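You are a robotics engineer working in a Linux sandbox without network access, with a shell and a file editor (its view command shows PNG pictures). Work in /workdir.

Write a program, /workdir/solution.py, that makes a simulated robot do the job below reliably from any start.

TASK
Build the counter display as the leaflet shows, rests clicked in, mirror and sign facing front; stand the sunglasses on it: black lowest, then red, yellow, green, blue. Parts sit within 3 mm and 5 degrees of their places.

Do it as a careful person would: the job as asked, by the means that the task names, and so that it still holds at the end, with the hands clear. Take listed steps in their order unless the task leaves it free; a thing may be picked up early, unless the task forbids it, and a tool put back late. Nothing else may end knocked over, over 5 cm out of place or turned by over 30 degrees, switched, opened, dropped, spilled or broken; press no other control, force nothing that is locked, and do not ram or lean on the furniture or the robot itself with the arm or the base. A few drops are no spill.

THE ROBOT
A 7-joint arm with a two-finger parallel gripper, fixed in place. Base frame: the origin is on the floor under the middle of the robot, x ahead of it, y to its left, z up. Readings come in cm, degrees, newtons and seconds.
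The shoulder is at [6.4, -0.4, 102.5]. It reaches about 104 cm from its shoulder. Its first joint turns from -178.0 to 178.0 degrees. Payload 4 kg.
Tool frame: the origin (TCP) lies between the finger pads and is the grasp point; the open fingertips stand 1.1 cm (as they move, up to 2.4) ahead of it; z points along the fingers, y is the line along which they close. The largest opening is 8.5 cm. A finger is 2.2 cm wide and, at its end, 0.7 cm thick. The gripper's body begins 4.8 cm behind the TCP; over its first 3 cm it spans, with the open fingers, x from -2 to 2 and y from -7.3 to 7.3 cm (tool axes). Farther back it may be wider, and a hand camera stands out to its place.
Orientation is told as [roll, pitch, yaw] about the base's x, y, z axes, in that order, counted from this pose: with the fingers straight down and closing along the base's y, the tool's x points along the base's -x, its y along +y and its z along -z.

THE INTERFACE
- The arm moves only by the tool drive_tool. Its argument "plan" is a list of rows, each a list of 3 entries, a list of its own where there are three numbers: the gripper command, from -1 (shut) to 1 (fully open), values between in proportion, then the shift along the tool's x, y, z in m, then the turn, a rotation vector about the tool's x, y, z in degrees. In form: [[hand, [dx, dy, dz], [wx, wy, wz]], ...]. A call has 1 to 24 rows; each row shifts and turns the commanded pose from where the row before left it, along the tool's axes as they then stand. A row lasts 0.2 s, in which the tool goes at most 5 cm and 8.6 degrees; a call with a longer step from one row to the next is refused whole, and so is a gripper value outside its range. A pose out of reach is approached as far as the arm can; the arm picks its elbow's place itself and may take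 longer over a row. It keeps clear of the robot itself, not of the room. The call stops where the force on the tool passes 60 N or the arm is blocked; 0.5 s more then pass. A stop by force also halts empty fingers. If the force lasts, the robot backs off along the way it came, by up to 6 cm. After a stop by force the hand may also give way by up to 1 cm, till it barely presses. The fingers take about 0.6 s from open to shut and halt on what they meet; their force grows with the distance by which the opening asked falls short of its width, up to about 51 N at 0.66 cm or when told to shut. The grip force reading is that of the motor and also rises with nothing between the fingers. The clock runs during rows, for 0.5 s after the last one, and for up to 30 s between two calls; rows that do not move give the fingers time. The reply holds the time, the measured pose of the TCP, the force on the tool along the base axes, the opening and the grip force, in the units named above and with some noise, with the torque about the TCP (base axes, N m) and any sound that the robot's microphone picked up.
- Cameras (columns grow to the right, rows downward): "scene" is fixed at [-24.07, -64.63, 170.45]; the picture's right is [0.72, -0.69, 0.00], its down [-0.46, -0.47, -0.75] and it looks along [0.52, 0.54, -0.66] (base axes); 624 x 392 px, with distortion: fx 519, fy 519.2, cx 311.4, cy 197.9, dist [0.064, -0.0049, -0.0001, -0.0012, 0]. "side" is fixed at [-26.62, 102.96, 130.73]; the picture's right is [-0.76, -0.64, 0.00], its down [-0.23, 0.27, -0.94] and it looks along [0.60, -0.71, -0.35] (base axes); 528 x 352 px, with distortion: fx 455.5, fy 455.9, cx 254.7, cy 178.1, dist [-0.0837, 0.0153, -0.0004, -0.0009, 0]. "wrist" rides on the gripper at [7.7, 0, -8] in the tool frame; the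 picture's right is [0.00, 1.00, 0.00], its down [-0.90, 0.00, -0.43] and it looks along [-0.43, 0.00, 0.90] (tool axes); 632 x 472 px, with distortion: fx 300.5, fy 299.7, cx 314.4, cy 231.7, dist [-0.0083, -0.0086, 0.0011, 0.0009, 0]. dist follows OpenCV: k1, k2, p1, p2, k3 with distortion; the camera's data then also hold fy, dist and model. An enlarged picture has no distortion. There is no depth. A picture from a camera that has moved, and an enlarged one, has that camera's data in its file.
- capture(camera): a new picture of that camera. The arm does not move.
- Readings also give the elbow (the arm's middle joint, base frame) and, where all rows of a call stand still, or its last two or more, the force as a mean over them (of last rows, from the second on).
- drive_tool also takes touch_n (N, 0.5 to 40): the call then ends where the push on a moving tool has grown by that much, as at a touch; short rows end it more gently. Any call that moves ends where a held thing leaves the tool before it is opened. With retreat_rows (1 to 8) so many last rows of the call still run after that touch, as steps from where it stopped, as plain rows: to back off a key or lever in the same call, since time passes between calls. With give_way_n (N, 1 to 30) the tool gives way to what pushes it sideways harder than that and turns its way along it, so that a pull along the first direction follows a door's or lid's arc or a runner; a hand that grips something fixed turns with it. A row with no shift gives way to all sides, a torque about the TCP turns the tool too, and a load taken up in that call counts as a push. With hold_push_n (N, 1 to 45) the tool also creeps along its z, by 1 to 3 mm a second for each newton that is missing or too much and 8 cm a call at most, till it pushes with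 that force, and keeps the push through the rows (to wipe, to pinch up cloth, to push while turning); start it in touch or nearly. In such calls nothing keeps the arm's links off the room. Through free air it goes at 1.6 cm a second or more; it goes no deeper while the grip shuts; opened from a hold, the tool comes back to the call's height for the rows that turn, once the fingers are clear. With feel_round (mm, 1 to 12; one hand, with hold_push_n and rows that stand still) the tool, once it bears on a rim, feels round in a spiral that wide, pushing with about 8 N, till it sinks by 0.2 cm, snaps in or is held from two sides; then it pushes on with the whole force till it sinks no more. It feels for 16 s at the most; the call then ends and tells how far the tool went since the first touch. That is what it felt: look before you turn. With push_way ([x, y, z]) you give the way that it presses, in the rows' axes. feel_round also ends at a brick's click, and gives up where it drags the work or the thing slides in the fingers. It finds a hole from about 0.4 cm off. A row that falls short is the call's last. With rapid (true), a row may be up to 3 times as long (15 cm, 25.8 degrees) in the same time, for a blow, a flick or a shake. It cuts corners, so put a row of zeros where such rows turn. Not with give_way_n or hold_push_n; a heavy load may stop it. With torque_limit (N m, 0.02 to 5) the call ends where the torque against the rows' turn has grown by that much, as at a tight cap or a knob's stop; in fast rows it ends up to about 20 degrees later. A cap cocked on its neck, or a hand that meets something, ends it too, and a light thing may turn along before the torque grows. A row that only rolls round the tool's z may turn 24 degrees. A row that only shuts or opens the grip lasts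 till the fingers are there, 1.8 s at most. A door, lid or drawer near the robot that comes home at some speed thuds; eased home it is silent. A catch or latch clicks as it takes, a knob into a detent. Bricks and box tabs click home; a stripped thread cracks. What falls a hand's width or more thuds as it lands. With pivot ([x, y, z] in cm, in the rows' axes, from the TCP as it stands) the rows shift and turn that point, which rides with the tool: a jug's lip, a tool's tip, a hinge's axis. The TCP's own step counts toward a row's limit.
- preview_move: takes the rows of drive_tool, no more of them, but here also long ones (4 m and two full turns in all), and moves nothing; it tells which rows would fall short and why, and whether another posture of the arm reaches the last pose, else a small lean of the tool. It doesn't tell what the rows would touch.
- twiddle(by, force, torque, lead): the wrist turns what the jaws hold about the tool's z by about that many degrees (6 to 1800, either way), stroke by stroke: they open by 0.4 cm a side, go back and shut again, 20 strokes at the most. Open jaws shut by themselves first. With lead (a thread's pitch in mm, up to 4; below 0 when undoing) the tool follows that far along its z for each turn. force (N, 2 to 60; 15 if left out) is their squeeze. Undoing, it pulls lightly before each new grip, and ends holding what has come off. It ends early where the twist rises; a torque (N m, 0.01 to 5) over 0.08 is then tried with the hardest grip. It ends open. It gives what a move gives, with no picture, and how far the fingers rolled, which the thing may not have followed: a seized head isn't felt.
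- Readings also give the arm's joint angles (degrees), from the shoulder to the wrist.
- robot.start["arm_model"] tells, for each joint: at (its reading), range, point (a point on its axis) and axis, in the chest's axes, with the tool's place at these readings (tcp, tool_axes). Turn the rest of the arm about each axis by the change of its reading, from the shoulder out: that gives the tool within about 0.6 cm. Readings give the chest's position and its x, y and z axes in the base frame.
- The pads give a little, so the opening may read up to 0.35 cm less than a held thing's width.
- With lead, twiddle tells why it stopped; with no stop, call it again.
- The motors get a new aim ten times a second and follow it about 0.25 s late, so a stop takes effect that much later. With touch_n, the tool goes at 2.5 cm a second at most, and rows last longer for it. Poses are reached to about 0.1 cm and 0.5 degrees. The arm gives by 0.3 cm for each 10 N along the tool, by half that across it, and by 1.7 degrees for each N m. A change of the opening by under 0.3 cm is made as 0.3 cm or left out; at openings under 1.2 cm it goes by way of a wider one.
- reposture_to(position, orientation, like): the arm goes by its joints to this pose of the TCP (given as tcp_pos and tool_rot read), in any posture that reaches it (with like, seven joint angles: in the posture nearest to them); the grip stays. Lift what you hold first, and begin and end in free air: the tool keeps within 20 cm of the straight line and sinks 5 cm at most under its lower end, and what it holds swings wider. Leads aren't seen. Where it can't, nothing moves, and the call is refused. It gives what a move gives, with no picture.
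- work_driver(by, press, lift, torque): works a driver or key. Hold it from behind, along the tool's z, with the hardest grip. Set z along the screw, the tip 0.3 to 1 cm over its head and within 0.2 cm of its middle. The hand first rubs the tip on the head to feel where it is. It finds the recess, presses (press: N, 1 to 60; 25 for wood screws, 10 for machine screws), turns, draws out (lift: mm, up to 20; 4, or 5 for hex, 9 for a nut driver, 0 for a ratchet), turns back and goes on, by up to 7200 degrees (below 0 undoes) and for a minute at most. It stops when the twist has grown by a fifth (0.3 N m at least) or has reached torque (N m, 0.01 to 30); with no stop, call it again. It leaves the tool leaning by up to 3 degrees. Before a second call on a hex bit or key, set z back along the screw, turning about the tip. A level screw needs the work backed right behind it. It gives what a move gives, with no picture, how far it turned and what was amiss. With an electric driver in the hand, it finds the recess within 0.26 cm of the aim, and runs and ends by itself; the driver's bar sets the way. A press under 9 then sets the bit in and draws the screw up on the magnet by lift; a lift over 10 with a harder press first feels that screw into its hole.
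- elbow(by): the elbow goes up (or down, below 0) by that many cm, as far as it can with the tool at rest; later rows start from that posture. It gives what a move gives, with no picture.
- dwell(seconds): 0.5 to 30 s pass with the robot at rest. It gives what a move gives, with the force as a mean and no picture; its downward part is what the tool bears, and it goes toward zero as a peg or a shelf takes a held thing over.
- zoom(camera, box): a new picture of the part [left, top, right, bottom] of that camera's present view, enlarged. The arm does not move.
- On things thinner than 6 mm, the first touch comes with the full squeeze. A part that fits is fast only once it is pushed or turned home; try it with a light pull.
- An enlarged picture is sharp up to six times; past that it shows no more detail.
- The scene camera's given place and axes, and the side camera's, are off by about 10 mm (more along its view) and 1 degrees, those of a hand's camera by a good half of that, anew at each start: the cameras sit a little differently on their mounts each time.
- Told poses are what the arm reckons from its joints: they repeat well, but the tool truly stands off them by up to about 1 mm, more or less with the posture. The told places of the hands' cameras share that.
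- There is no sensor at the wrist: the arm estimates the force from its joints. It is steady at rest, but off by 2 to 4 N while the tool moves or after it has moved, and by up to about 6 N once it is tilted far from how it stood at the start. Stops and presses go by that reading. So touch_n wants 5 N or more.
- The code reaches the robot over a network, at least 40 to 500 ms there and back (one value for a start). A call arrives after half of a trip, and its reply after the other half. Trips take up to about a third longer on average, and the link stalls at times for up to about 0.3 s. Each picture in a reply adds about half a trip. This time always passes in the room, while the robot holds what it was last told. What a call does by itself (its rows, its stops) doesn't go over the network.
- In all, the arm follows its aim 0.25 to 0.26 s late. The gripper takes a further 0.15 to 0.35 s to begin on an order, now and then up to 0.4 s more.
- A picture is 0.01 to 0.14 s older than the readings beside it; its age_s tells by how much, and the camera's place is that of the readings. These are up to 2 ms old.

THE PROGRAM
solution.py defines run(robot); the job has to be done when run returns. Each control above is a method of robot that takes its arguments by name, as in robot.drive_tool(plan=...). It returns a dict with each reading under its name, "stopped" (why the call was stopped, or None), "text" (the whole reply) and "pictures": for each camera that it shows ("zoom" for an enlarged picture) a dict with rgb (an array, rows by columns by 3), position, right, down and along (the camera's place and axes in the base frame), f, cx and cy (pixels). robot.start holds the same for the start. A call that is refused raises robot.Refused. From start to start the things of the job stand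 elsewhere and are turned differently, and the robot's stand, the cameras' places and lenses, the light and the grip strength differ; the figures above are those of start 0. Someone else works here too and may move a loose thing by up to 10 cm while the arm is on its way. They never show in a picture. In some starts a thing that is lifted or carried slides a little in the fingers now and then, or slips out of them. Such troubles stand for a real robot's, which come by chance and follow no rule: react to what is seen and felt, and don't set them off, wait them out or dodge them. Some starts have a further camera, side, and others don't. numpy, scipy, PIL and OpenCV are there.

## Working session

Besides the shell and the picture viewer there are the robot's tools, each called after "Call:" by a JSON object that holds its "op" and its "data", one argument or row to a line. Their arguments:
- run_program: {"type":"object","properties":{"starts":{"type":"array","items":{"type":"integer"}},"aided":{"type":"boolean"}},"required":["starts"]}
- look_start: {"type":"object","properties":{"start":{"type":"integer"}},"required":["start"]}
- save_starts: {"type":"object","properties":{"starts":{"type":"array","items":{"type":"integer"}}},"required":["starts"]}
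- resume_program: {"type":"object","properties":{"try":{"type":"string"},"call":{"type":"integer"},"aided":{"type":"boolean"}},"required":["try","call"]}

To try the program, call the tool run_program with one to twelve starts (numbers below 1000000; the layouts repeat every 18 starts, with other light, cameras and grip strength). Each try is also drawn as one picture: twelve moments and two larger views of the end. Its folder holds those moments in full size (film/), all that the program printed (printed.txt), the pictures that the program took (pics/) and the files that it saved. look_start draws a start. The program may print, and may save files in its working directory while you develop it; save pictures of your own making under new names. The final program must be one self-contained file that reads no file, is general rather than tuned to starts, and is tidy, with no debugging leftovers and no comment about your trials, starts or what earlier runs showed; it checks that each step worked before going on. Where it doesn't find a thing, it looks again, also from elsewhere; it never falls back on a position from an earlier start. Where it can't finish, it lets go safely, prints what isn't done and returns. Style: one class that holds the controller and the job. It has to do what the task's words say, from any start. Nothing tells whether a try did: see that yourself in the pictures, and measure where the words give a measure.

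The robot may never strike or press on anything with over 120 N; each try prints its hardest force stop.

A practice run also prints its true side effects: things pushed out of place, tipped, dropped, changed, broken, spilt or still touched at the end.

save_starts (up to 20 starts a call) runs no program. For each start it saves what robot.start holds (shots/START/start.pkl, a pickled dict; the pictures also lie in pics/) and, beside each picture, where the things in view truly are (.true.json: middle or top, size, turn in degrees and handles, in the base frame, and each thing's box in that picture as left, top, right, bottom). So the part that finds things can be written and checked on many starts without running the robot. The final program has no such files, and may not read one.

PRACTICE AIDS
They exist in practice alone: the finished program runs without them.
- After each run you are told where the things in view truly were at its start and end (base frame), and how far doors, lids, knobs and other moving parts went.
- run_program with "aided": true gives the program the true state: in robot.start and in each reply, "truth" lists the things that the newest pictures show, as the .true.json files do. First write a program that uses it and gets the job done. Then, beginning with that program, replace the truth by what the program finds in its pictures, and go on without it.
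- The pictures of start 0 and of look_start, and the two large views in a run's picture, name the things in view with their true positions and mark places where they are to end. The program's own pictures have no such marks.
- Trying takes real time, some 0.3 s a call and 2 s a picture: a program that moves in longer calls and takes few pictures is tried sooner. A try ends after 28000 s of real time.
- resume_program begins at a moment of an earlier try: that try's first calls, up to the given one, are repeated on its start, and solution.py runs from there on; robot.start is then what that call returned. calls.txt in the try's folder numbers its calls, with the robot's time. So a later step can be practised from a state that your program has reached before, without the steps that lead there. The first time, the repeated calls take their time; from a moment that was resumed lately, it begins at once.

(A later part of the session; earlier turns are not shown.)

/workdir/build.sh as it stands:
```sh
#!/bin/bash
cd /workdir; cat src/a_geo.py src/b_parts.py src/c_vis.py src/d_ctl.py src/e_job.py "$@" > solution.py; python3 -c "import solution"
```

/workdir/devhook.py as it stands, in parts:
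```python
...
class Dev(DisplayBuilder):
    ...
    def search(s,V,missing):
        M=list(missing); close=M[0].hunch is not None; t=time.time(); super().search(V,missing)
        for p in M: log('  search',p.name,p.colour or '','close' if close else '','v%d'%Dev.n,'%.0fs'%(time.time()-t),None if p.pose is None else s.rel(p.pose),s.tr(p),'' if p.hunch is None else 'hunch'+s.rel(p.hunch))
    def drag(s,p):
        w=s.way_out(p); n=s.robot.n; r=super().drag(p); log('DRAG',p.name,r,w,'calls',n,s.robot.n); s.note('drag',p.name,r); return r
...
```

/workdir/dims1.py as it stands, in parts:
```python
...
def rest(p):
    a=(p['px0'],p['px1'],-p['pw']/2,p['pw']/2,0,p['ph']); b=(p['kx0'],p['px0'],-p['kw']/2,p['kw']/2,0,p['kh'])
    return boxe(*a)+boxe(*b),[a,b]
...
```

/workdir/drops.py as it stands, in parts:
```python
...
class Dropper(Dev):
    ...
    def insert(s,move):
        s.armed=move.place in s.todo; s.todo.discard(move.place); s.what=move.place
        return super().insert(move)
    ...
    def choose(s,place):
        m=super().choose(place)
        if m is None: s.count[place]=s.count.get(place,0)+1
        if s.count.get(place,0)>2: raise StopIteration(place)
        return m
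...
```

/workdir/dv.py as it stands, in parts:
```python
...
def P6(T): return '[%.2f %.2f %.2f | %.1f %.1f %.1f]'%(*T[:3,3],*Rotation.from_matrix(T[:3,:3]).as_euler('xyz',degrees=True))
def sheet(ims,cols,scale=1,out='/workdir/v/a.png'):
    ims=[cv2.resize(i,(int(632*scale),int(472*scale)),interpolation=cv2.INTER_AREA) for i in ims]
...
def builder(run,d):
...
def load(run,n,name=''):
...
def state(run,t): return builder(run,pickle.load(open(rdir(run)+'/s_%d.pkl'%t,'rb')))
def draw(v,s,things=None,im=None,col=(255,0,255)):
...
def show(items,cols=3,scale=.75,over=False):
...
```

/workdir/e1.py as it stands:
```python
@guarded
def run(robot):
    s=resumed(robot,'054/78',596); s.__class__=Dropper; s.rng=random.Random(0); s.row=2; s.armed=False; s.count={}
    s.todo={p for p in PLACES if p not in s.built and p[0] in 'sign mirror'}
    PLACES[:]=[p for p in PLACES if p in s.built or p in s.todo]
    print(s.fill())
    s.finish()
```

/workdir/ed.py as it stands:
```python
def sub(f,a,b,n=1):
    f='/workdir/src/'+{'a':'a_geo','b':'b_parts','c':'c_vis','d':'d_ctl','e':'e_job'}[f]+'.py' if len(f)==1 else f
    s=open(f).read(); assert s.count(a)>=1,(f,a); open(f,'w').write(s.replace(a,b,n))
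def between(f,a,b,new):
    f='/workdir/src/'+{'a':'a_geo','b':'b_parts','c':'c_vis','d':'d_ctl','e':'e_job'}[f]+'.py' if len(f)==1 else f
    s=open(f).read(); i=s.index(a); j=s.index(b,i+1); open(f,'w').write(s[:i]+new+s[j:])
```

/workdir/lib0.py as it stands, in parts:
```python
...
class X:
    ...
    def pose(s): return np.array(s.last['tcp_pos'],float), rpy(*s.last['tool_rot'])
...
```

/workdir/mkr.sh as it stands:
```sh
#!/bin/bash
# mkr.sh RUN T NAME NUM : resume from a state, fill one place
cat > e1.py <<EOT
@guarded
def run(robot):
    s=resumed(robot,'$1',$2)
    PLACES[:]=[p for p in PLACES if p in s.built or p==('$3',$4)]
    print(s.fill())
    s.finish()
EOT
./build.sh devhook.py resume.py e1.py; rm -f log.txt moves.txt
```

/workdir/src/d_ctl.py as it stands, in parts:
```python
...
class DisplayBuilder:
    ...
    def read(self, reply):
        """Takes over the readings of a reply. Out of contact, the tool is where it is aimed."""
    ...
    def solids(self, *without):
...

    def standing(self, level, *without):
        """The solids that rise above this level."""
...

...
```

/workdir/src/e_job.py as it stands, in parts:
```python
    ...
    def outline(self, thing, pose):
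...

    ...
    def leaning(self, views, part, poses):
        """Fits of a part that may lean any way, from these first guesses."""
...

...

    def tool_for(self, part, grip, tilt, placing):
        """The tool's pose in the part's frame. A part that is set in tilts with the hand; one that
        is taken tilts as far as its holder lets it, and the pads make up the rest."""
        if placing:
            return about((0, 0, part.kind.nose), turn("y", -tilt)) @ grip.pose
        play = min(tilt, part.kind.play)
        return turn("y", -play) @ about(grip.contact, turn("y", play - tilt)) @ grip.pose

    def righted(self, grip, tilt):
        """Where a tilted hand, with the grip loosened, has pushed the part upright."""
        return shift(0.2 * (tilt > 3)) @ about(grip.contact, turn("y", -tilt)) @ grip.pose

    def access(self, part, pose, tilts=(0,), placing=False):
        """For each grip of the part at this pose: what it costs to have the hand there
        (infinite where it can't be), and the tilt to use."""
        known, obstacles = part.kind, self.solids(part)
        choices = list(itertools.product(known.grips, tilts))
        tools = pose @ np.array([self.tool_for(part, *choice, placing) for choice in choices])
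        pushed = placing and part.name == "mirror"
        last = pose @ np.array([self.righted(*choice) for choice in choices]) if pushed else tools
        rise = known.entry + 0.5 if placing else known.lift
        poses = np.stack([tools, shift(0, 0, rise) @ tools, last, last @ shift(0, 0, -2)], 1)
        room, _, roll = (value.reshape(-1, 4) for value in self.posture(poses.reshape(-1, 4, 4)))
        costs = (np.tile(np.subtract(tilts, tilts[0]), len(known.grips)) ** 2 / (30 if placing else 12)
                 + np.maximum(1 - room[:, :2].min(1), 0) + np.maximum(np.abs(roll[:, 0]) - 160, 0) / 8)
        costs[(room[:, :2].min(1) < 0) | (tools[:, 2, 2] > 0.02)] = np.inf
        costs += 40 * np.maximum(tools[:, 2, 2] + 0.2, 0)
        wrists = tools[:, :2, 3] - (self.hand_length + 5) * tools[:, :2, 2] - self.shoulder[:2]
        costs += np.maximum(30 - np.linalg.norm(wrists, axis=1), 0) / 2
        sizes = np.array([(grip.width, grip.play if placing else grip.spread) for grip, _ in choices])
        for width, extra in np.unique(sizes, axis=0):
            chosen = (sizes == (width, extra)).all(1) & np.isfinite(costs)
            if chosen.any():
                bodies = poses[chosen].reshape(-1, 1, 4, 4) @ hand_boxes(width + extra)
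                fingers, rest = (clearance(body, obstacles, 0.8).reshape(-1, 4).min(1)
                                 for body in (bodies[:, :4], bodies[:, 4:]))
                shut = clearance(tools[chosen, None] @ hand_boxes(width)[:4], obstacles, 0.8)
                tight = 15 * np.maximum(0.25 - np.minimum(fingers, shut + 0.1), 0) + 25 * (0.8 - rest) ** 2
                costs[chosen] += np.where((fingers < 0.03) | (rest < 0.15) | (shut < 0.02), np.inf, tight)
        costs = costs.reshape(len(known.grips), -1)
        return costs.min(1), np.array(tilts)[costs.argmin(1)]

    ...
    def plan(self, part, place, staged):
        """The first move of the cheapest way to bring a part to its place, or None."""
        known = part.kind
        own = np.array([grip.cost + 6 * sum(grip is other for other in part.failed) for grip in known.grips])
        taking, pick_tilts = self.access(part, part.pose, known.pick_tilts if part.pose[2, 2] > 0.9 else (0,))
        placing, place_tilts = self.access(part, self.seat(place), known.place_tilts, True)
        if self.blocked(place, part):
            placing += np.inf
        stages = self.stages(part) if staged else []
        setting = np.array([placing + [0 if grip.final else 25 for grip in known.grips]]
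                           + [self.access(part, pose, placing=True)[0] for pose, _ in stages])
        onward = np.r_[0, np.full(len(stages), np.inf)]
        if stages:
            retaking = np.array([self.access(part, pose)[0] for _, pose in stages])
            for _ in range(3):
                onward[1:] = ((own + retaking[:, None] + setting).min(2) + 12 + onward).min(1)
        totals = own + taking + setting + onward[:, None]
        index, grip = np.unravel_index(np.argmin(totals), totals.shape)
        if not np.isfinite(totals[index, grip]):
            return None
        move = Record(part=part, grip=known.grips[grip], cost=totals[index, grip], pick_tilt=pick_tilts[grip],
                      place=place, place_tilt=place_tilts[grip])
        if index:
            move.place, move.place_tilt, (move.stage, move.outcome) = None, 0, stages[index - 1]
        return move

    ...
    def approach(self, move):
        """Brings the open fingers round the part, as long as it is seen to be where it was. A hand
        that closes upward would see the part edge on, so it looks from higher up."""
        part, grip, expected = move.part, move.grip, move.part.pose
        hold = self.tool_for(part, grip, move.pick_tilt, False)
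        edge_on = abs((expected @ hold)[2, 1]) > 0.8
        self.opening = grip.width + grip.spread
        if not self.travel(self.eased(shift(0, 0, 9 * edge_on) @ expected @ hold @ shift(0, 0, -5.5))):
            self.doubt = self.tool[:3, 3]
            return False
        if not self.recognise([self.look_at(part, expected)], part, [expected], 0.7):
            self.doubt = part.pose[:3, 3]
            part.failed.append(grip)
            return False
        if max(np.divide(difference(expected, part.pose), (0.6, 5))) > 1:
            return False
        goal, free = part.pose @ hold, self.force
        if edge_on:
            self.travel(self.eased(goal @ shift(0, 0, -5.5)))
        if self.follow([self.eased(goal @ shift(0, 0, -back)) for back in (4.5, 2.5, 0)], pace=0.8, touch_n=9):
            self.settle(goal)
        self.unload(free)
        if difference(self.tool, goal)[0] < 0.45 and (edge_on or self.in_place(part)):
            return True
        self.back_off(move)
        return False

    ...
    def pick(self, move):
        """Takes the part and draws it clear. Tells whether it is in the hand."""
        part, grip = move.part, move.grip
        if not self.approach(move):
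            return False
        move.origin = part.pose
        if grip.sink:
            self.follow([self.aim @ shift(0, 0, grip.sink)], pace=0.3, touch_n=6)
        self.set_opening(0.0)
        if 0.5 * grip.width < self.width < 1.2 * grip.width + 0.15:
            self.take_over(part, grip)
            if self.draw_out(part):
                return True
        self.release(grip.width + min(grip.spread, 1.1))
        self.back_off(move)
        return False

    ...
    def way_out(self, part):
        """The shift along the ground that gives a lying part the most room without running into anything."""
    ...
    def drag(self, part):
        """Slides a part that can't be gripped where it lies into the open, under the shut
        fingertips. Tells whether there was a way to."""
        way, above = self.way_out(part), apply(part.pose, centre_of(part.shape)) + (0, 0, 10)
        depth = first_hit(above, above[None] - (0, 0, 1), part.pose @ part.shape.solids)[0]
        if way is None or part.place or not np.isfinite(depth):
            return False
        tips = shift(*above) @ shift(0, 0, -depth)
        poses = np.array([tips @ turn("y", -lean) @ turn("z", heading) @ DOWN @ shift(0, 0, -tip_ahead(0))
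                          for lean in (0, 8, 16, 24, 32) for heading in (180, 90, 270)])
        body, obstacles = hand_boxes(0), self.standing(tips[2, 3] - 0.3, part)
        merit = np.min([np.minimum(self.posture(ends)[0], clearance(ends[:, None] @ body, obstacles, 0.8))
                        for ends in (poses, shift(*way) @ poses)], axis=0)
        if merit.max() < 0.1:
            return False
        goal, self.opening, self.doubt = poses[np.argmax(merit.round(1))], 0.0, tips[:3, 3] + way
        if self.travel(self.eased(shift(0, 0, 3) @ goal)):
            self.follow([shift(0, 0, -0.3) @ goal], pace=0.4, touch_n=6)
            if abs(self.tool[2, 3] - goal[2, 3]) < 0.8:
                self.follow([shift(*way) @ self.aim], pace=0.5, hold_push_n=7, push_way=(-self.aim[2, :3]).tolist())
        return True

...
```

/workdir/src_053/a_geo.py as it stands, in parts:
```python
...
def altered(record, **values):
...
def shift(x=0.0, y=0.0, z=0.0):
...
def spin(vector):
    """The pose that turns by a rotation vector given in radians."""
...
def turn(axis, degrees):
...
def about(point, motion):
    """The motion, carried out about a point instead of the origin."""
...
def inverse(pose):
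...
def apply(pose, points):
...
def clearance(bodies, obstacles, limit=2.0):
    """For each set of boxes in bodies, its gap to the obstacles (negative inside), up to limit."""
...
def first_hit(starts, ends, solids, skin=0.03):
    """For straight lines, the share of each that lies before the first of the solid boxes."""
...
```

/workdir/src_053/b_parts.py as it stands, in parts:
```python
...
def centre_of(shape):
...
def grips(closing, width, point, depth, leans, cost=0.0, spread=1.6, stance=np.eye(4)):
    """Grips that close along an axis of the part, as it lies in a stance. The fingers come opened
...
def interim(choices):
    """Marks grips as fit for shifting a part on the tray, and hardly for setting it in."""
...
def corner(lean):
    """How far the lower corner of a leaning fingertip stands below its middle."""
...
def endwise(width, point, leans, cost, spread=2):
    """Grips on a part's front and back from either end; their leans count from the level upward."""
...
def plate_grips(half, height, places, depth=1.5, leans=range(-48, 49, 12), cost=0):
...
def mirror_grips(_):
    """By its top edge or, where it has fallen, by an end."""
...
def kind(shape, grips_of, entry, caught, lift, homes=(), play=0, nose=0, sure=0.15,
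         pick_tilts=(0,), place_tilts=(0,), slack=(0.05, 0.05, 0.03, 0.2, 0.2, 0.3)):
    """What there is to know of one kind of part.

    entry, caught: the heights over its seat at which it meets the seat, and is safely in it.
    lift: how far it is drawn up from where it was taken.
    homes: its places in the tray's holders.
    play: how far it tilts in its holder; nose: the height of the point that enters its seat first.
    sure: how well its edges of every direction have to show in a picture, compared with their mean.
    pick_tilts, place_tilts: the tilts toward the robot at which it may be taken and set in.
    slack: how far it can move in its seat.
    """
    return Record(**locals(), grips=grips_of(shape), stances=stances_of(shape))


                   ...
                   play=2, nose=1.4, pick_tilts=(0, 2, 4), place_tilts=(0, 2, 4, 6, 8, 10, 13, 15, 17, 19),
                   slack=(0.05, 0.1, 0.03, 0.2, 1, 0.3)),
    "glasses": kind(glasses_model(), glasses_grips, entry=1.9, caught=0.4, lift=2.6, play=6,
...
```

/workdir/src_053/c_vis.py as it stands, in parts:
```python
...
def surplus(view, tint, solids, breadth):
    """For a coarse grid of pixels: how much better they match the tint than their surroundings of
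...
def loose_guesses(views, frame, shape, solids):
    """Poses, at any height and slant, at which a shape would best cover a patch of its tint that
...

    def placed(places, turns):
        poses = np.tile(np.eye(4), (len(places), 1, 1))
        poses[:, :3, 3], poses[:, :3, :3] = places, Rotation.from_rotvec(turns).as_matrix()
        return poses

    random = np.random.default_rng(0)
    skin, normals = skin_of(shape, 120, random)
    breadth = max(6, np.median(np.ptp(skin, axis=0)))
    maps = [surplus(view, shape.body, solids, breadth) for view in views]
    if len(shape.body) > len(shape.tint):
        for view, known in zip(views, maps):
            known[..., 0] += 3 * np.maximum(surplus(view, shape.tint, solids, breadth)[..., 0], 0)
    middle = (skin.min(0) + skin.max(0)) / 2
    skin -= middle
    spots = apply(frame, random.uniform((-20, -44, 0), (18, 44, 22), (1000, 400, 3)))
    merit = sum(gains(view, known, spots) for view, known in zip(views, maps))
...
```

View /workdir/v/a.png

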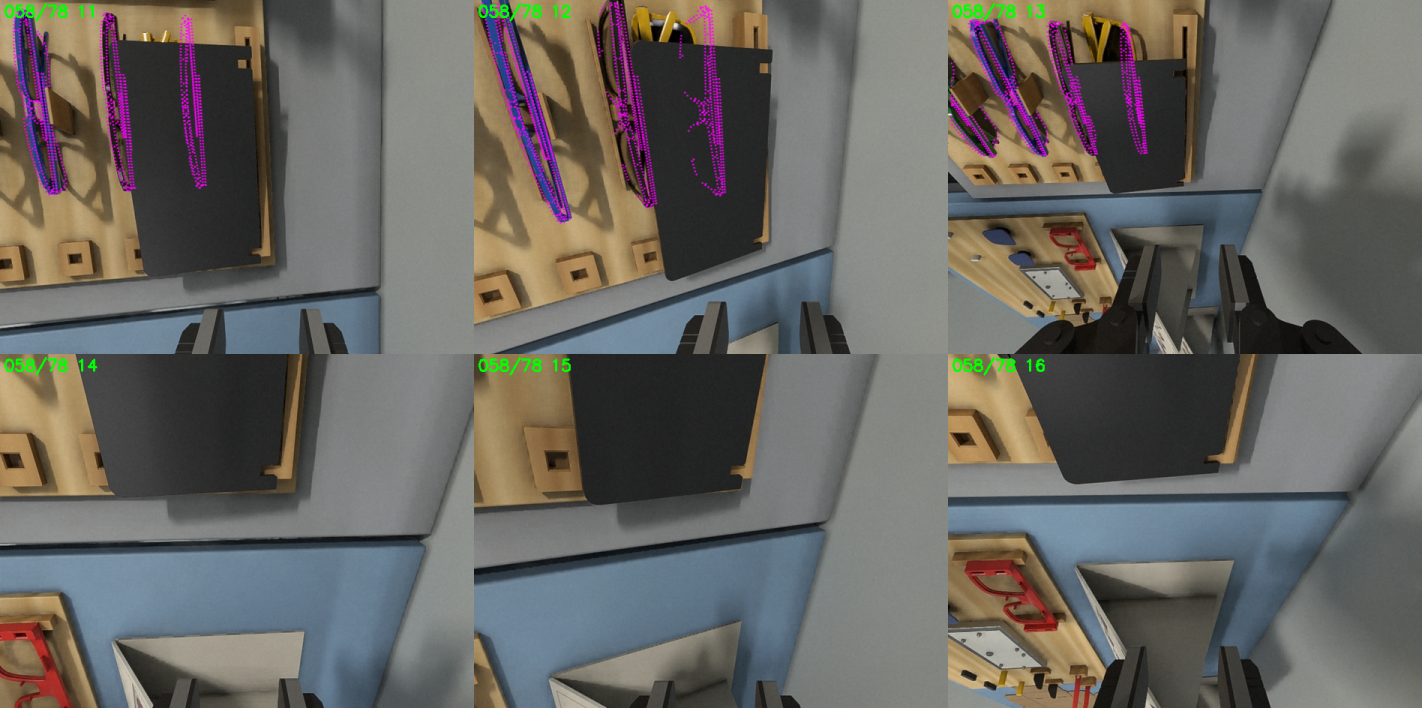

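```bash
cd /workdir; export OMP_NUM_THREADS=1; sed -i 's/breadth = max(6, np.median(np.ptp(skin, axis=0)))/breadth = max(6, 1.35 * np.median(np.ptp(skin, axis=0)))/' src/c_vis.py; cat > t46.py <<'E'
exec(open('dv.py').read())
import time
run,name,a,b=sys.argv[1],sys.argv[2],int(sys.argv[3]),int(sys.argv[4])
V=[load(run,n) for n in range(a,b+1)]
s=builder(run,V[-1].d)
for v in V: v.camera=s.wrist
p=[q for q in s.parts if q.name==name and (q.pose is None or name in('sign','mirror'))][0]; p.pose=None
for q in s.parts:
    if q.colour in sys.argv[5:]: q.pose=None
G=loose_guesses(V,s.tray.pose,p.shape,s.solids())
for g in G:
    f=s.leaning(V,p,[g])[0]; print(P6(inverse(s.tray.pose)@g),P6(inverse(s.tray.pose)@f.pose),'%.2f/%.2f %d'%(f.support,f.weakest,f.count))
ims=[cv2.cvtColor((127+127*np.clip(surplus(v,p.shape.body,s.solids(),14.8)[...,0],-1,1)).astype(np.uint8),cv2.COLOR_GRAY2BGR) for v in V]
t=time.time(); s.search(V,[p]); print(time.time()-t,None if p.pose is None else P6(inverse(s.tray.pose)@p.pose))
if p.pose is None: p.pose=G[0]
sheet(ims+[draw(v,s,[p]) for v in V],3,.6)
E
python3 t46.py 058/78 mirror 11 13 yellow
```

```text
[14.30 -30.99 0.93 | -64.5 -88.7 69.5] [14.65 -31.52 0.97 | -7.6 -87.2 10.0] 0.29/0.07 325
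[15.23 -30.15 1.99 | 179.3 -86.9 -166.6] [15.07 -30.08 2.06 | 50.5 -88.6 -40.5] 0.17/0.06 479
31.140712022781372 [14.47 -30.21 3.50 | 56.5 -81.4 -55.8]
```

View /workdir/v/a.png

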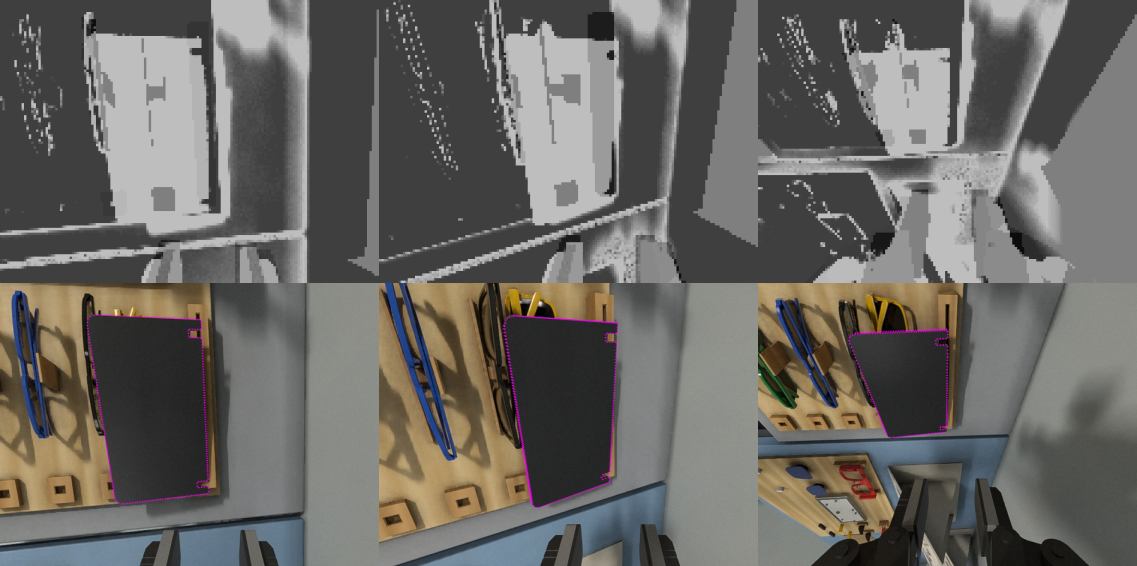

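```bash
cd /workdir && export OMP_NUM_THREADS=1; ls runs/058_start78/s_*; cat > v/edit.py <<'E'
import sys; sys.path.insert(0,'/workdir')
from ed import *
between('b','def mirror_grips','def glasses_grips','''def mirror_grips(_):
    """By its top edge or, where it has fallen, by an end or at a slant by a corner."""
    ends = [grip for z in (4, 6.5, 9) for grip in endwise(0.3, (0, 9.5, z), (0, 20, 40), 3)]
    corners = [altered(grip, pose=about(grip.contact, spin(np.radians(slant) * grip.pose[:3, 0])) @ grip.pose,
                       cost=grip.cost + 4 + abs(slant) / 4)
               for grip in plate_grips(9.5, 11, (-8, 8), 1.3, (-40, -20, 0, 20, 40)) + ends[-12:]
               for slant in (-24, -12, 12, 24)]
    return plate_grips(9.5, 11, (0, -3, 3, -5.5, 5.5, -7.8, 7.8)) + interim(ends + corners)


''')
E
python3 v/edit.py; cat > t47.py <<'E'
exec(open('dv.py').read())
import time
s=state(sys.argv[1],int(sys.argv[2])); p=[q for q in s.parts if q.name=='mirror'][0]
print(P6(inverse(s.tray.pose)@p.pose),len(p.kind.grips))
c,_=s.access(p,p.pose)
for i in np.argsort(c)[:6]:
    g=p.kind.grips[i]; print(c[i],g.contact,(p.pose@g.pose)[:3,2],(p.pose@g.pose)[:3,0],g.cost)
t=time.time(); m=s.choose(('mirror',0)); print(time.time()-t)
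if m: print(m.cost,m.place,m.place_tilt,m.grip.contact,m.grip.pose[:3,2],'' if m.place else P6(inverse(s.tray.pose)@m.stage))
E
python3 t47.py 058/78 $(ls runs/058_start78/s_* | sed 's/.*s_//;s/.pkl//' | sort -n | tail -3 | head -1)
```

```text
runs/058_start78/s_1006.pkl
runs/058_start78/s_1048.pkl
runs/058_start78/s_597.pkl
runs/058_start78/s_612.pkl
runs/058_start78/s_622.pkl
runs/058_start78/s_656.pkl
runs/058_start78/s_676.pkl
runs/058_start78/s_900.pkl
[14.49 -30.14 3.59 | 55.8 -81.1 -55.1] 290
0.17729451124680573 [ 0.   -8.   10.35] [ 0.87  0.07 -0.48] [-0.01  0.99  0.13] 16.0
0.17729451124680573 [ 0.   -8.   10.35] [ 0.87  0.07 -0.48] [ 0.01 -0.99 -0.13] 16.0
0.7328110565201982 [ 0.   -8.22 10.39] [ 0.82 -0.24 -0.52] [0.33 0.94 0.09] 17.666666666666668
0.7328110565202017 [ 0.   -8.22 10.39] [ 0.82 -0.24 -0.52] [-0.33 -0.94 -0.09] 17.666666666666668
inf [0.   8.8  8.74] [ 0.32 -0.88 -0.35] [ 0.93  0.36 -0.04] 11.666666666666668
inf [0.   8.8  8.74] [ 0.28 -0.79 -0.54] [ 0.93  0.36 -0.04] 14.666666666666668
4.836098670959473
41.68562784458013 None 0 [ 0.   -8.   10.35] [-0.41  0.   -0.91] [-12.66 19.79 0.15 | -50.0 -90.0 0.0]<sys>:0: UserWarning: Gimbal lock detected. Setting third angle to zero since it is not possible to uniquely determine all angles.
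```

```bash
cd /workdir && export OMP_NUM_THREADS=1; cat > v/edit.py <<'E'
import sys; sys.path.insert(0,'/workdir')
from ed import *
between('b','def mirror_grips','def glasses_grips','''def mirror_grips(_):
    """By its top edge or, where it has fallen, by an end."""
    ends = [grip for z in (4, 6.5, 9) for grip in endwise(0.3, (0, 9.5, z), (0, 20, 40), 3)]
    return plate_grips(9.5, 11, (0, -3, 3, -5.5, 5.5, -7.8, 7.8)) + interim(ends)


''')
sub('b','''         pick_tilts=(0,), place_tilts=(0,), slack''','''         pick_tilts=(0,), place_tilts=(0,), slants=(0,), slack''')
sub('b','''    slack: how far it can''','''    slants: the tilts of the hand against it at which it may be taken when it has fallen.
    slack: how far it can''')
sub('b','''                   slack=(0.05, 0.1, 0.03, 0.2, 1, 0.3)),''','''                   slants=(0, -12, 12, -18, 18, -25, 25), slack=(0.05, 0.1, 0.03, 0.2, 1, 0.3)),''')
between('e','    def tool_for(','    def righted(','''    def tool_for(self, part, pose, grip, tilt, placing):
        """The tool's pose in the frame of the part at this pose. A part that is set in tilts with the
        hand; one that is taken tilts as far as its holder lets it, and the pads make up the rest."""
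        if placing:
            return about((0, 0, part.kind.nose), turn("y", -tilt)) @ grip.pose
        play = min(tilt, part.kind.play) if upright(pose) else 0
        return turn("y", -play) @ about(grip.contact, turn("y", play - tilt)) @ grip.pose

''')
sub('e','self.tool_for(part, *choice, placing)','self.tool_for(part, pose, *choice, placing)')
sub('e','self.tool_for(part, grip, move.pick_tilt, False)','self.tool_for(part, expected, grip, move.pick_tilt, False)')
sub('e','known.pick_tilts if part.pose[2, 2] > 0.9 else (0,))','known.pick_tilts if upright(part.pose) else known.slants)')
sub('e','''        if 0.5 * grip.width < self.width < 1.2 * grip.width + 0.15:
''','''        askew = 0 if upright(part.pose) else abs(move.pick_tilt) / 30
        if 0.5 * grip.width < self.width < 1.2 * grip.width + 0.15 + askew:
''')
sub('e','''        way, above = self.way_out(part), apply(part.pose, centre_of(part.shape)) + (0, 0, 10)
        depth = first_hit(above, above[None] - (0, 0, 1), part.pose @ part.shape.solids)[0]
        if way is None or part.place or not np.isfinite(depth):
            return False
        tips = shift(*above) @ shift(0, 0, -depth)
''','''        way, above = self.way_out(part), apply(part.pose, centre_of(part.shape)) + (0, 0, 10)
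        top = above[2] - first_hit(above, above[None] - (0, 0, 1), part.pose @ part.shape.solids)[0]
        if way is None or part.place or not 0 < top - self.tray.pose[2, 3] < 3.5:
            return False
        tips = shift(*above[:2], top)
''')
E
python3 v/edit.py; sed -n 1,84p src/a_geo.py; grep -n "upright\b" src/*.py | grep -v '"""'
```

```text
"""Builds the counter display and stands the sunglasses on it.

Lengths are in cm, angles in degrees, poses are 4x4 matrices. The frame of every part has x
toward the back of the display, y to the left and z up when the part is in its place.
"""
import contextlib
import itertools
from types import SimpleNamespace as Record

import cv2
import numpy as np
from scipy.linalg import eigvalsh
from scipy.spatial import ConvexHull
from scipy.spatial.transform import Rotation


def altered(record, **values):
    return Record(**{**vars(record), **values})


# ---------------------------------------------------------------------------- geometry


def shift(x=0.0, y=0.0, z=0.0):
    pose = np.eye(4)
    pose[:3, 3] = x, y, z
    return pose


def spin(vector):
    """The pose that turns by a rotation vector given in radians."""
    pose = np.eye(4)
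    pose[:3, :3] = cv2.Rodrigues(np.array(vector, float))[0]
    return pose


def turn(axis, degrees):
    return spin(np.eye(3)["xyz".index(axis)] * np.radians(degrees))


def about(point, motion):
    """The motion, carried out about a point instead of the origin."""
    return shift(*point) @ motion @ shift(*-np.array(point, float))


def inverse(pose):
    return np.linalg.inv(pose)


def apply(pose, points):
    return np.asarray(points, float) @ pose[:3, :3].T + pose[:3, 3]


def rotation_vector(pose):
    return Rotation.from_matrix(pose[:3, :3]).as_rotvec()


def levelled(pose):
    return shift(*pose[:3, 3]) @ turn("z", np.degrees(np.arctan2(pose[1, 0], pose[0, 0])))


def difference(a, b):
    """Distance and angle between two poses."""
    angle = np.degrees(np.linalg.norm(rotation_vector(inverse(a) @ b)))
    return np.linalg.norm(a[:3, 3] - b[:3, 3]), angle


def boxes(*spans):
    """Boxes from (x0, x1, y0, y1, z0, z1), each as the matrix that maps the unit cube onto it."""
    result = np.tile(np.eye(4), (len(spans), 1, 1))
    for box, span in zip(result, spans):
        low, high = np.array(span[0::2], float), np.array(span[1::2], float)
        box[:3, :3] = np.diag(np.abs(high - low) / 2)
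        box[:3, 3] = (high + low) / 2
    return result


def grown(solids, margin):
    result = solids.copy()
    result[:, :3, :3] *= 1 + margin / np.linalg.norm(solids[:, :3, :3], axis=1, keepdims=True)
    return result


def clearance(bodies, obstacles, limit=2.0):
src/a_geo.py:171:    upright = spin(-lean) @ pose @ DOWN
src/a_geo.py:172:    return lean, np.degrees(np.arctan2(upright[1, 0], upright[0, 0]))
src/e_job.py:418:        play = min(tilt, part.kind.play) if upright(pose) else 0
src/e_job.py:490:        taking, pick_tilts = self.access(part, part.pose, known.pick_tilts if upright(part.pose) else known.slants)
src/e_job.py:593:        askew = 0 if upright(part.pose) else abs(move.pick_tilt) / 30
src/e_job.py:726:    def set_upright(self, move):
src/e_job.py:753:                self.set_upright(move)
src/e_job.py:766:            self.set_upright(move)
```

```bash
cd /workdir && export OMP_NUM_THREADS=1; sed -i 's/if upright(/if erect(/' src/e_job.py; python3 - <<'E'
from ed import *
sub('a','def difference(a, b):','''def erect(pose):
    return pose[2, 2] > 0.9


def difference(a, b):''')
E
python3 t47.py 058/78 900 2>&1 | tail -2; ./mkr.sh 058/78 900 mirror 0; sed -i "s/or p==('mirror',0)/or p[0] in('mirror','glasses')/" e1.py; cp runs/054_start78/start.pkl runs/058_start78/; ./build.sh devhook.py resume.py e1.py; rm -f log.txt moves.txt; sed -n 508,509p runs/058_start78/calls.txt
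```

```text
0.6493616104125977
31.30768518425883 ('mirror', 0) 8 [ 0.   -2.84 10.27] [ 0.    0.21 -0.98] 
508 900.3 s zoom
509 935.6 s drive_tool
```

Call:
{"op": "resume_program", "data": {
  "try": "058_start78",
  "call": 508
}}

```text
start 78: the program ran to its end; ended at 1137 s after 78 calls; force stops 0; side effects: none; picture: runs/059_start78/film.png
truly, at the start (base frame, cm): stepped side middle [60.1, 36.2, 84.3], turned -90.0 degrees; stepped side middle [60.1, 8.8, 84.3], turned -90.0 degrees; display shelf middle [44.8, 50.5, 75.6], turned -90.0 degrees; black display sunglasses middle [63.1, -2.7, 77.3], turned -90.0 degrees; display shelf middle [50.8, 50.5, 75.6], turned -90.0 degrees; red display sunglasses middle [45.1, -2.7, 77.3], turned -90.0 degrees; display shelf middle [56.8, 50.5, 75.6], turned -90.0 degrees; yellow display sunglasses middle [69.1, -2.7, 77.3], turned -90.0 degrees; display shelf middle [62.8, 50.5, 75.6], turned -90.0 degrees; green display sunglasses middle [51.1, -2.7, 77.3], turned -90.0 degrees; display shelf middle [68.8, 50.5, 75.6], turned -90.0 degrees; blue display sunglasses middle [57.1, -2.7, 77.3], turned -90.0 degrees; display mirror middle [74.8, -6.0, 80.5], turned -90.0 degrees; name sign middle [74.8, 50.5, 76.7], turned -90.0 degrees; nose rest middle [45.3, -15.5, 77.6], turned -90.0 degrees; nose rest middle [51.3, -15.5, 77.6], turned -90.0 degrees
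truly, at the end (base frame, cm): stepped side middle [61.2, 30.8, 84.7], turned -90.0 degrees; stepped side middle [61.2, 14.4, 84.7], turned -90.0 degrees; display shelf middle [69.9, 22.6, 90.0], turned -90.0 degrees; black display sunglasses middle [63.2, -2.7, 77.3], turned -90.0 degrees; display shelf middle [65.1, 22.6, 87.2], turned -90.0 degrees; red display sunglasses middle [45.2, -2.7, 77.3], turned -90.0 degrees; display shelf middle [50.7, 22.6, 78.8], turned -90.0 degrees; yellow display sunglasses middle [69.2, -2.7, 77.3], turned -90.0 degrees; display shelf middle [55.4, 22.6, 81.6], turned -90.0 degrees; green display sunglasses middle [51.2, -2.7, 77.3], turned -90.0 degrees; display shelf middle [60.2, 22.6, 84.4], turned -90.0 degrees; blue display sunglasses middle [57.2, -2.7, 77.3], turned -90.0 degrees; display mirror middle [80.0, -7.4, 75.9], turned -90.0 degrees; name sign middle [47.1, 22.5, 77.1], turned -90.0 degrees; nose rest middle [50.6, 22.6, 80.8], turned -90.0 degrees; nose rest middle [55.3, 22.6, 83.6], turned -90.0 degrees
False
notes nopick mirror t925 | nomove mirror 0 t966 | drag mirror False t966 | nomove mirror 0 t1009 | drag mirror False t1009 | nomove mirror 0 t1052 | drag mirror False t1052 | nomove mirror 0 t1093 | drag mirror False t1093 real 218
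```

```bash
cd /workdir; grep -v "^   v\|far " runs/059_start78/log.txt | cut -c1-210 | head -24; export OMP_NUM_THREADS=1; python3 - <<'E'
exec(open('dv.py').read())
show([('059/78',k,'') for k in (2,3,4,5,6,7)],3,.6,True)
E
```

```text
MOVE t919 c510 mirror 0 from [14.49 -30.14 3.59 | 55.8 -81.1 -55.1] grip 0.3 [ 0.   -2.84 10.27] dir [ 0.    0.21 -0.98] cam [-0. -1. -0.] tilts -18 8 cost 31.3 
   seen mirror False 0.16/0.09 250 [-0.02 0.01 0.39 | 1.3 -0.4 0.2] 
   picked False w 2.28 F [ 0.3  1.4 -1.1]
   TRAY True 0.34 2965 [-0.01 0.01 0.04 | 0.0 0.0 -0.0]
  stock not mirror False 0.19/0.07 606 [-0.04 -0.12 0.19 | -0.7 0.9 -0.3] 
  stock not mirror False 0.18/0.03 395 [0.24 -0.12 -0.00 | -0.0 0.1 -0.1] 
  search mirror   v4 13s [24.91 -29.91 -0.82 | -0.9 -71.1 0.6]  hunch[24.91 -29.91 -0.82 | -0.9 -71.1 0.6]
STOCK True 3 v4
  stock mirror  [24.91 -29.91 -0.82 | -0.9 -71.1 0.6] 
  search mirror  close v7 7s [24.86 -29.90 -0.76 | -0.3 -71.1 0.3]  hunch[24.91 -29.91 -0.82 | -0.9 -71.1 0.6]
NO MOVE ('mirror', 0)
DRAG mirror False None calls 527 527
   TRAY True 0.69 11159 [-0.01 -0.02 -0.01 | 0.0 0.0 -0.0]
  stock not glasses False 0.10/0.06 523 [0.01 0.15 -0.07 | 3.0 -0.4 -0.6] 
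STOCK True 6 v13
  stock glasses yellow [8.71 -25.24 0.02 | -0.0 4.3 0.2] 
NO MOVE ('mirror', 0)
DRAG mirror False None calls 541 541
   TRAY True 0.71 11182 [-0.02 -0.00 -0.02 | 0.0 0.0 0.0]
STOCK True 6 v19
NO MOVE ('mirror', 0)
DRAG mirror False None calls 556 556
   TRAY True 0.71 11143 [0.01 0.01 0.00 | 0.0 0.0 0.0]
STOCK True 6 v25
```

View /workdir/v/a.png

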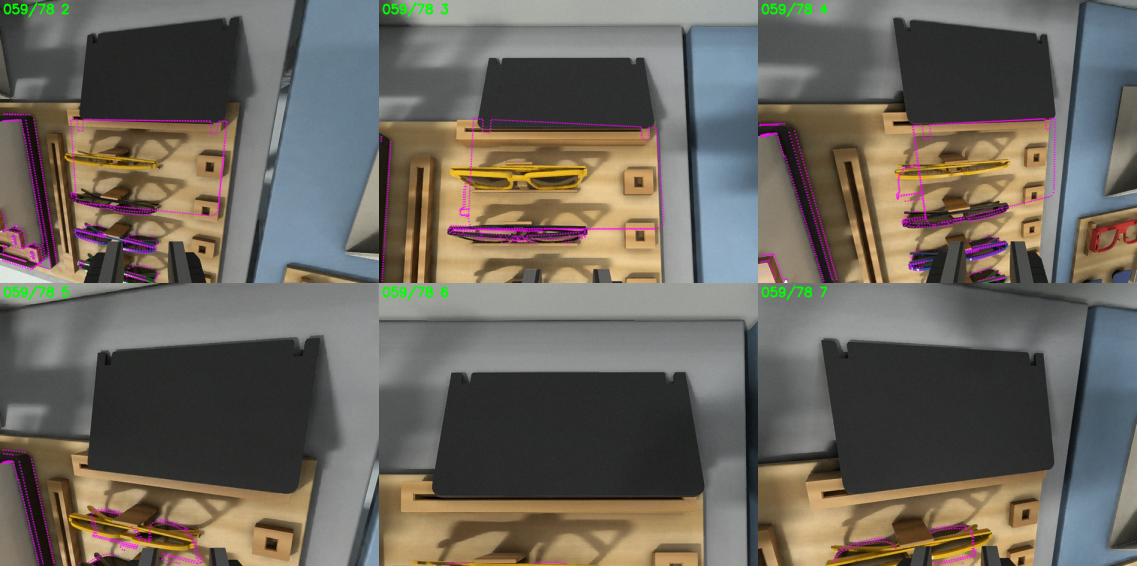

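```bash
cd /workdir && export OMP_NUM_THREADS=1; cat > v/edit.py <<'E'
import sys; sys.path.insert(0,'/workdir')
from ed import *
between('e','    def way_out(','    def drag(','''    def way_out(self, part):
        """A level shift after which a lying part can be gripped, with as much room as may be, or None."""
        body, middle = part.pose @ part.shape.solids, apply(inverse(self.tray.pose) @ part.pose, centre_of(part.shape))
        obstacles, ways = self.standing(self.outline(part, part.pose)[:, 2].min() + 0.1, part), []
        for heading, distance in itertools.product(range(0, 360, 15), (2, 4, 6, 9)):
            way = distance * turn("z", heading)[:3, 0]
            gaps = clearance(np.array([shift(*share * way) @ body for share in np.linspace(0, 1, 19)]), obstacles, 3.0)
            inside = (np.abs(middle + way)[:2] < np.maximum(np.abs(middle[:2]) + 0.1, (14, 36))).all()
            if inside and gaps.min() > min(gaps[0], 0.1) - 0.05:
                ways.append((gaps[-1] - distance / 20, *way))
        return next((np.array(way) for _, *way in sorted(ways, reverse=True)
                     if np.isfinite(self.access(part, shift(*way) @ part.pose, part.kind.slants)[0]).any()), None)

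''')
E
python3 v/edit.py; ls runs/059_start78/s_*; python3 - <<'E'
exec(open('dv.py').read())
import time
for run,t,n in (('059/78',966,'mirror'),('057/69',686,'sign')):
    s=state(run,t); p=[q for q in s.parts if q.name==n][0]; t=time.time(); w=s.way_out(p); print(w,time.time()-t)
    p.pose=shift(*w)@p.pose; m=s.choose((n,0)); print(m.cost,m.place,m.pick_tilt,m.place_tilt,m.grip.contact,m.grip.pose[:3,2])
E
./build.sh devhook.py resume.py e1.py; rm -f log.txt moves.txt
```

```text
runs/059_start78/s_1009.pkl
runs/059_start78/s_1052.pkl
runs/059_start78/s_1093.pkl
runs/059_start78/s_919.pkl
runs/059_start78/s_966.pkl
[-0. -4.  0.] 2.001438617706299
20.432849520209906 ('mirror', 0) -12 8 [ 0.   -7.8  10.25] [ 0.  0. -1.]
[-3.46 -2.    0.  ] 0.044400691986083984
58.77833435566542 None 0 0 [0.09 0.   1.7 ] [ 1.  0. -0.]
```

Call:
{"op": "resume_program", "data": {
  "try": "058_start78",
  "call": 508
}}

```text
start 78: the program ran to its end; ended at 1414 s after 162 calls; force stops 0; side effects: none; picture: runs/060_start78/film.png
truly, at the start (base frame, cm): stepped side middle [60.1, 36.2, 84.3], turned -90.0 degrees; stepped side middle [60.1, 8.8, 84.3], turned -90.0 degrees; display shelf middle [44.8, 50.5, 75.6], turned -90.0 degrees; black display sunglasses middle [63.1, -2.7, 77.3], turned -90.0 degrees; display shelf middle [50.8, 50.5, 75.6], turned -90.0 degrees; red display sunglasses middle [45.1, -2.7, 77.3], turned -90.0 degrees; display shelf middle [56.8, 50.5, 75.6], turned -90.0 degrees; yellow display sunglasses middle [69.1, -2.7, 77.3], turned -90.0 degrees; display shelf middle [62.8, 50.5, 75.6], turned -90.0 degrees; green display sunglasses middle [51.1, -2.7, 77.3], turned -90.0 degrees; display shelf middle [68.8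, 50.5, 75.6], turned -90.0 degrees; blue display sunglasses middle [57.1, -2.7, 77.3], turned -90.0 degrees; display mirror middle [74.8, -6.0, 80.5], turned -90.0 degrees; name sign middle [74.8, 50.5, 76.7], turned -90.0 degrees; nose rest middle [45.3, -15.5, 77.6], turned -90.0 degrees; nose rest middle [51.3, -15.5, 77.6], turned -90.0 degrees
truly, at the end (base frame, cm): stepped side middle [61.2, 30.8, 84.7], turned -90.0 degrees; stepped side middle [61.2, 14.4, 84.7], turned -90.0 degrees; display shelf middle [69.7, 22.6, 90.0], turned -90.0 degrees; black display sunglasses middle [63.2, -2.7, 77.3], turned -90.0 degrees; display shelf middle [65.0, 22.6, 87.2], turned -90.0 degrees; red display sunglasses middle [45.2, -2.7, 77.3], turned -90.0 degrees; display shelf middle [50.6, 22.6, 78.8], turned -90.0 degrees; yellow display sunglasses middle [66.9, -2.5, 75.8], turned -88.0 degrees; display shelf middle [55.3, 22.6, 81.6], turned -90.0 degrees; green display sunglasses middle [51.2, -2.7, 77.3], turned -90.0 degrees; display shelf middle [60.2, 22.6, 84.4], turned -90.0 degrees; blue display sunglasses middle [57.2, -2.7, 77.3], turned -90.0 degrees; display mirror middle [79.3, 5.5, 76.4], turned -167.0 degrees; name sign middle [47.1, 22.5, 77.1], turned -90.0 degrees; nose rest middle [50.5, 22.6, 80.8], turned -90.0 degrees; nose rest middle [55.3, 22.6, 83.6], turned -90.0 degrees
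False
notes nopick mirror t922 | nomove mirror 0 t964 | drag mirror True t988 | nomove mirror 0 t997 | drag mirror True t1024 | unseated mirror 0 None t1156 | unseated mirror 0 None t1167 | lost mirror t1202 | unseated sign 0 False t1277 | nomove mirror 0 t1277 | drag mirror False t1277 | nomove mirror 0 t1351 | drag mirror False t1351 real 665
```

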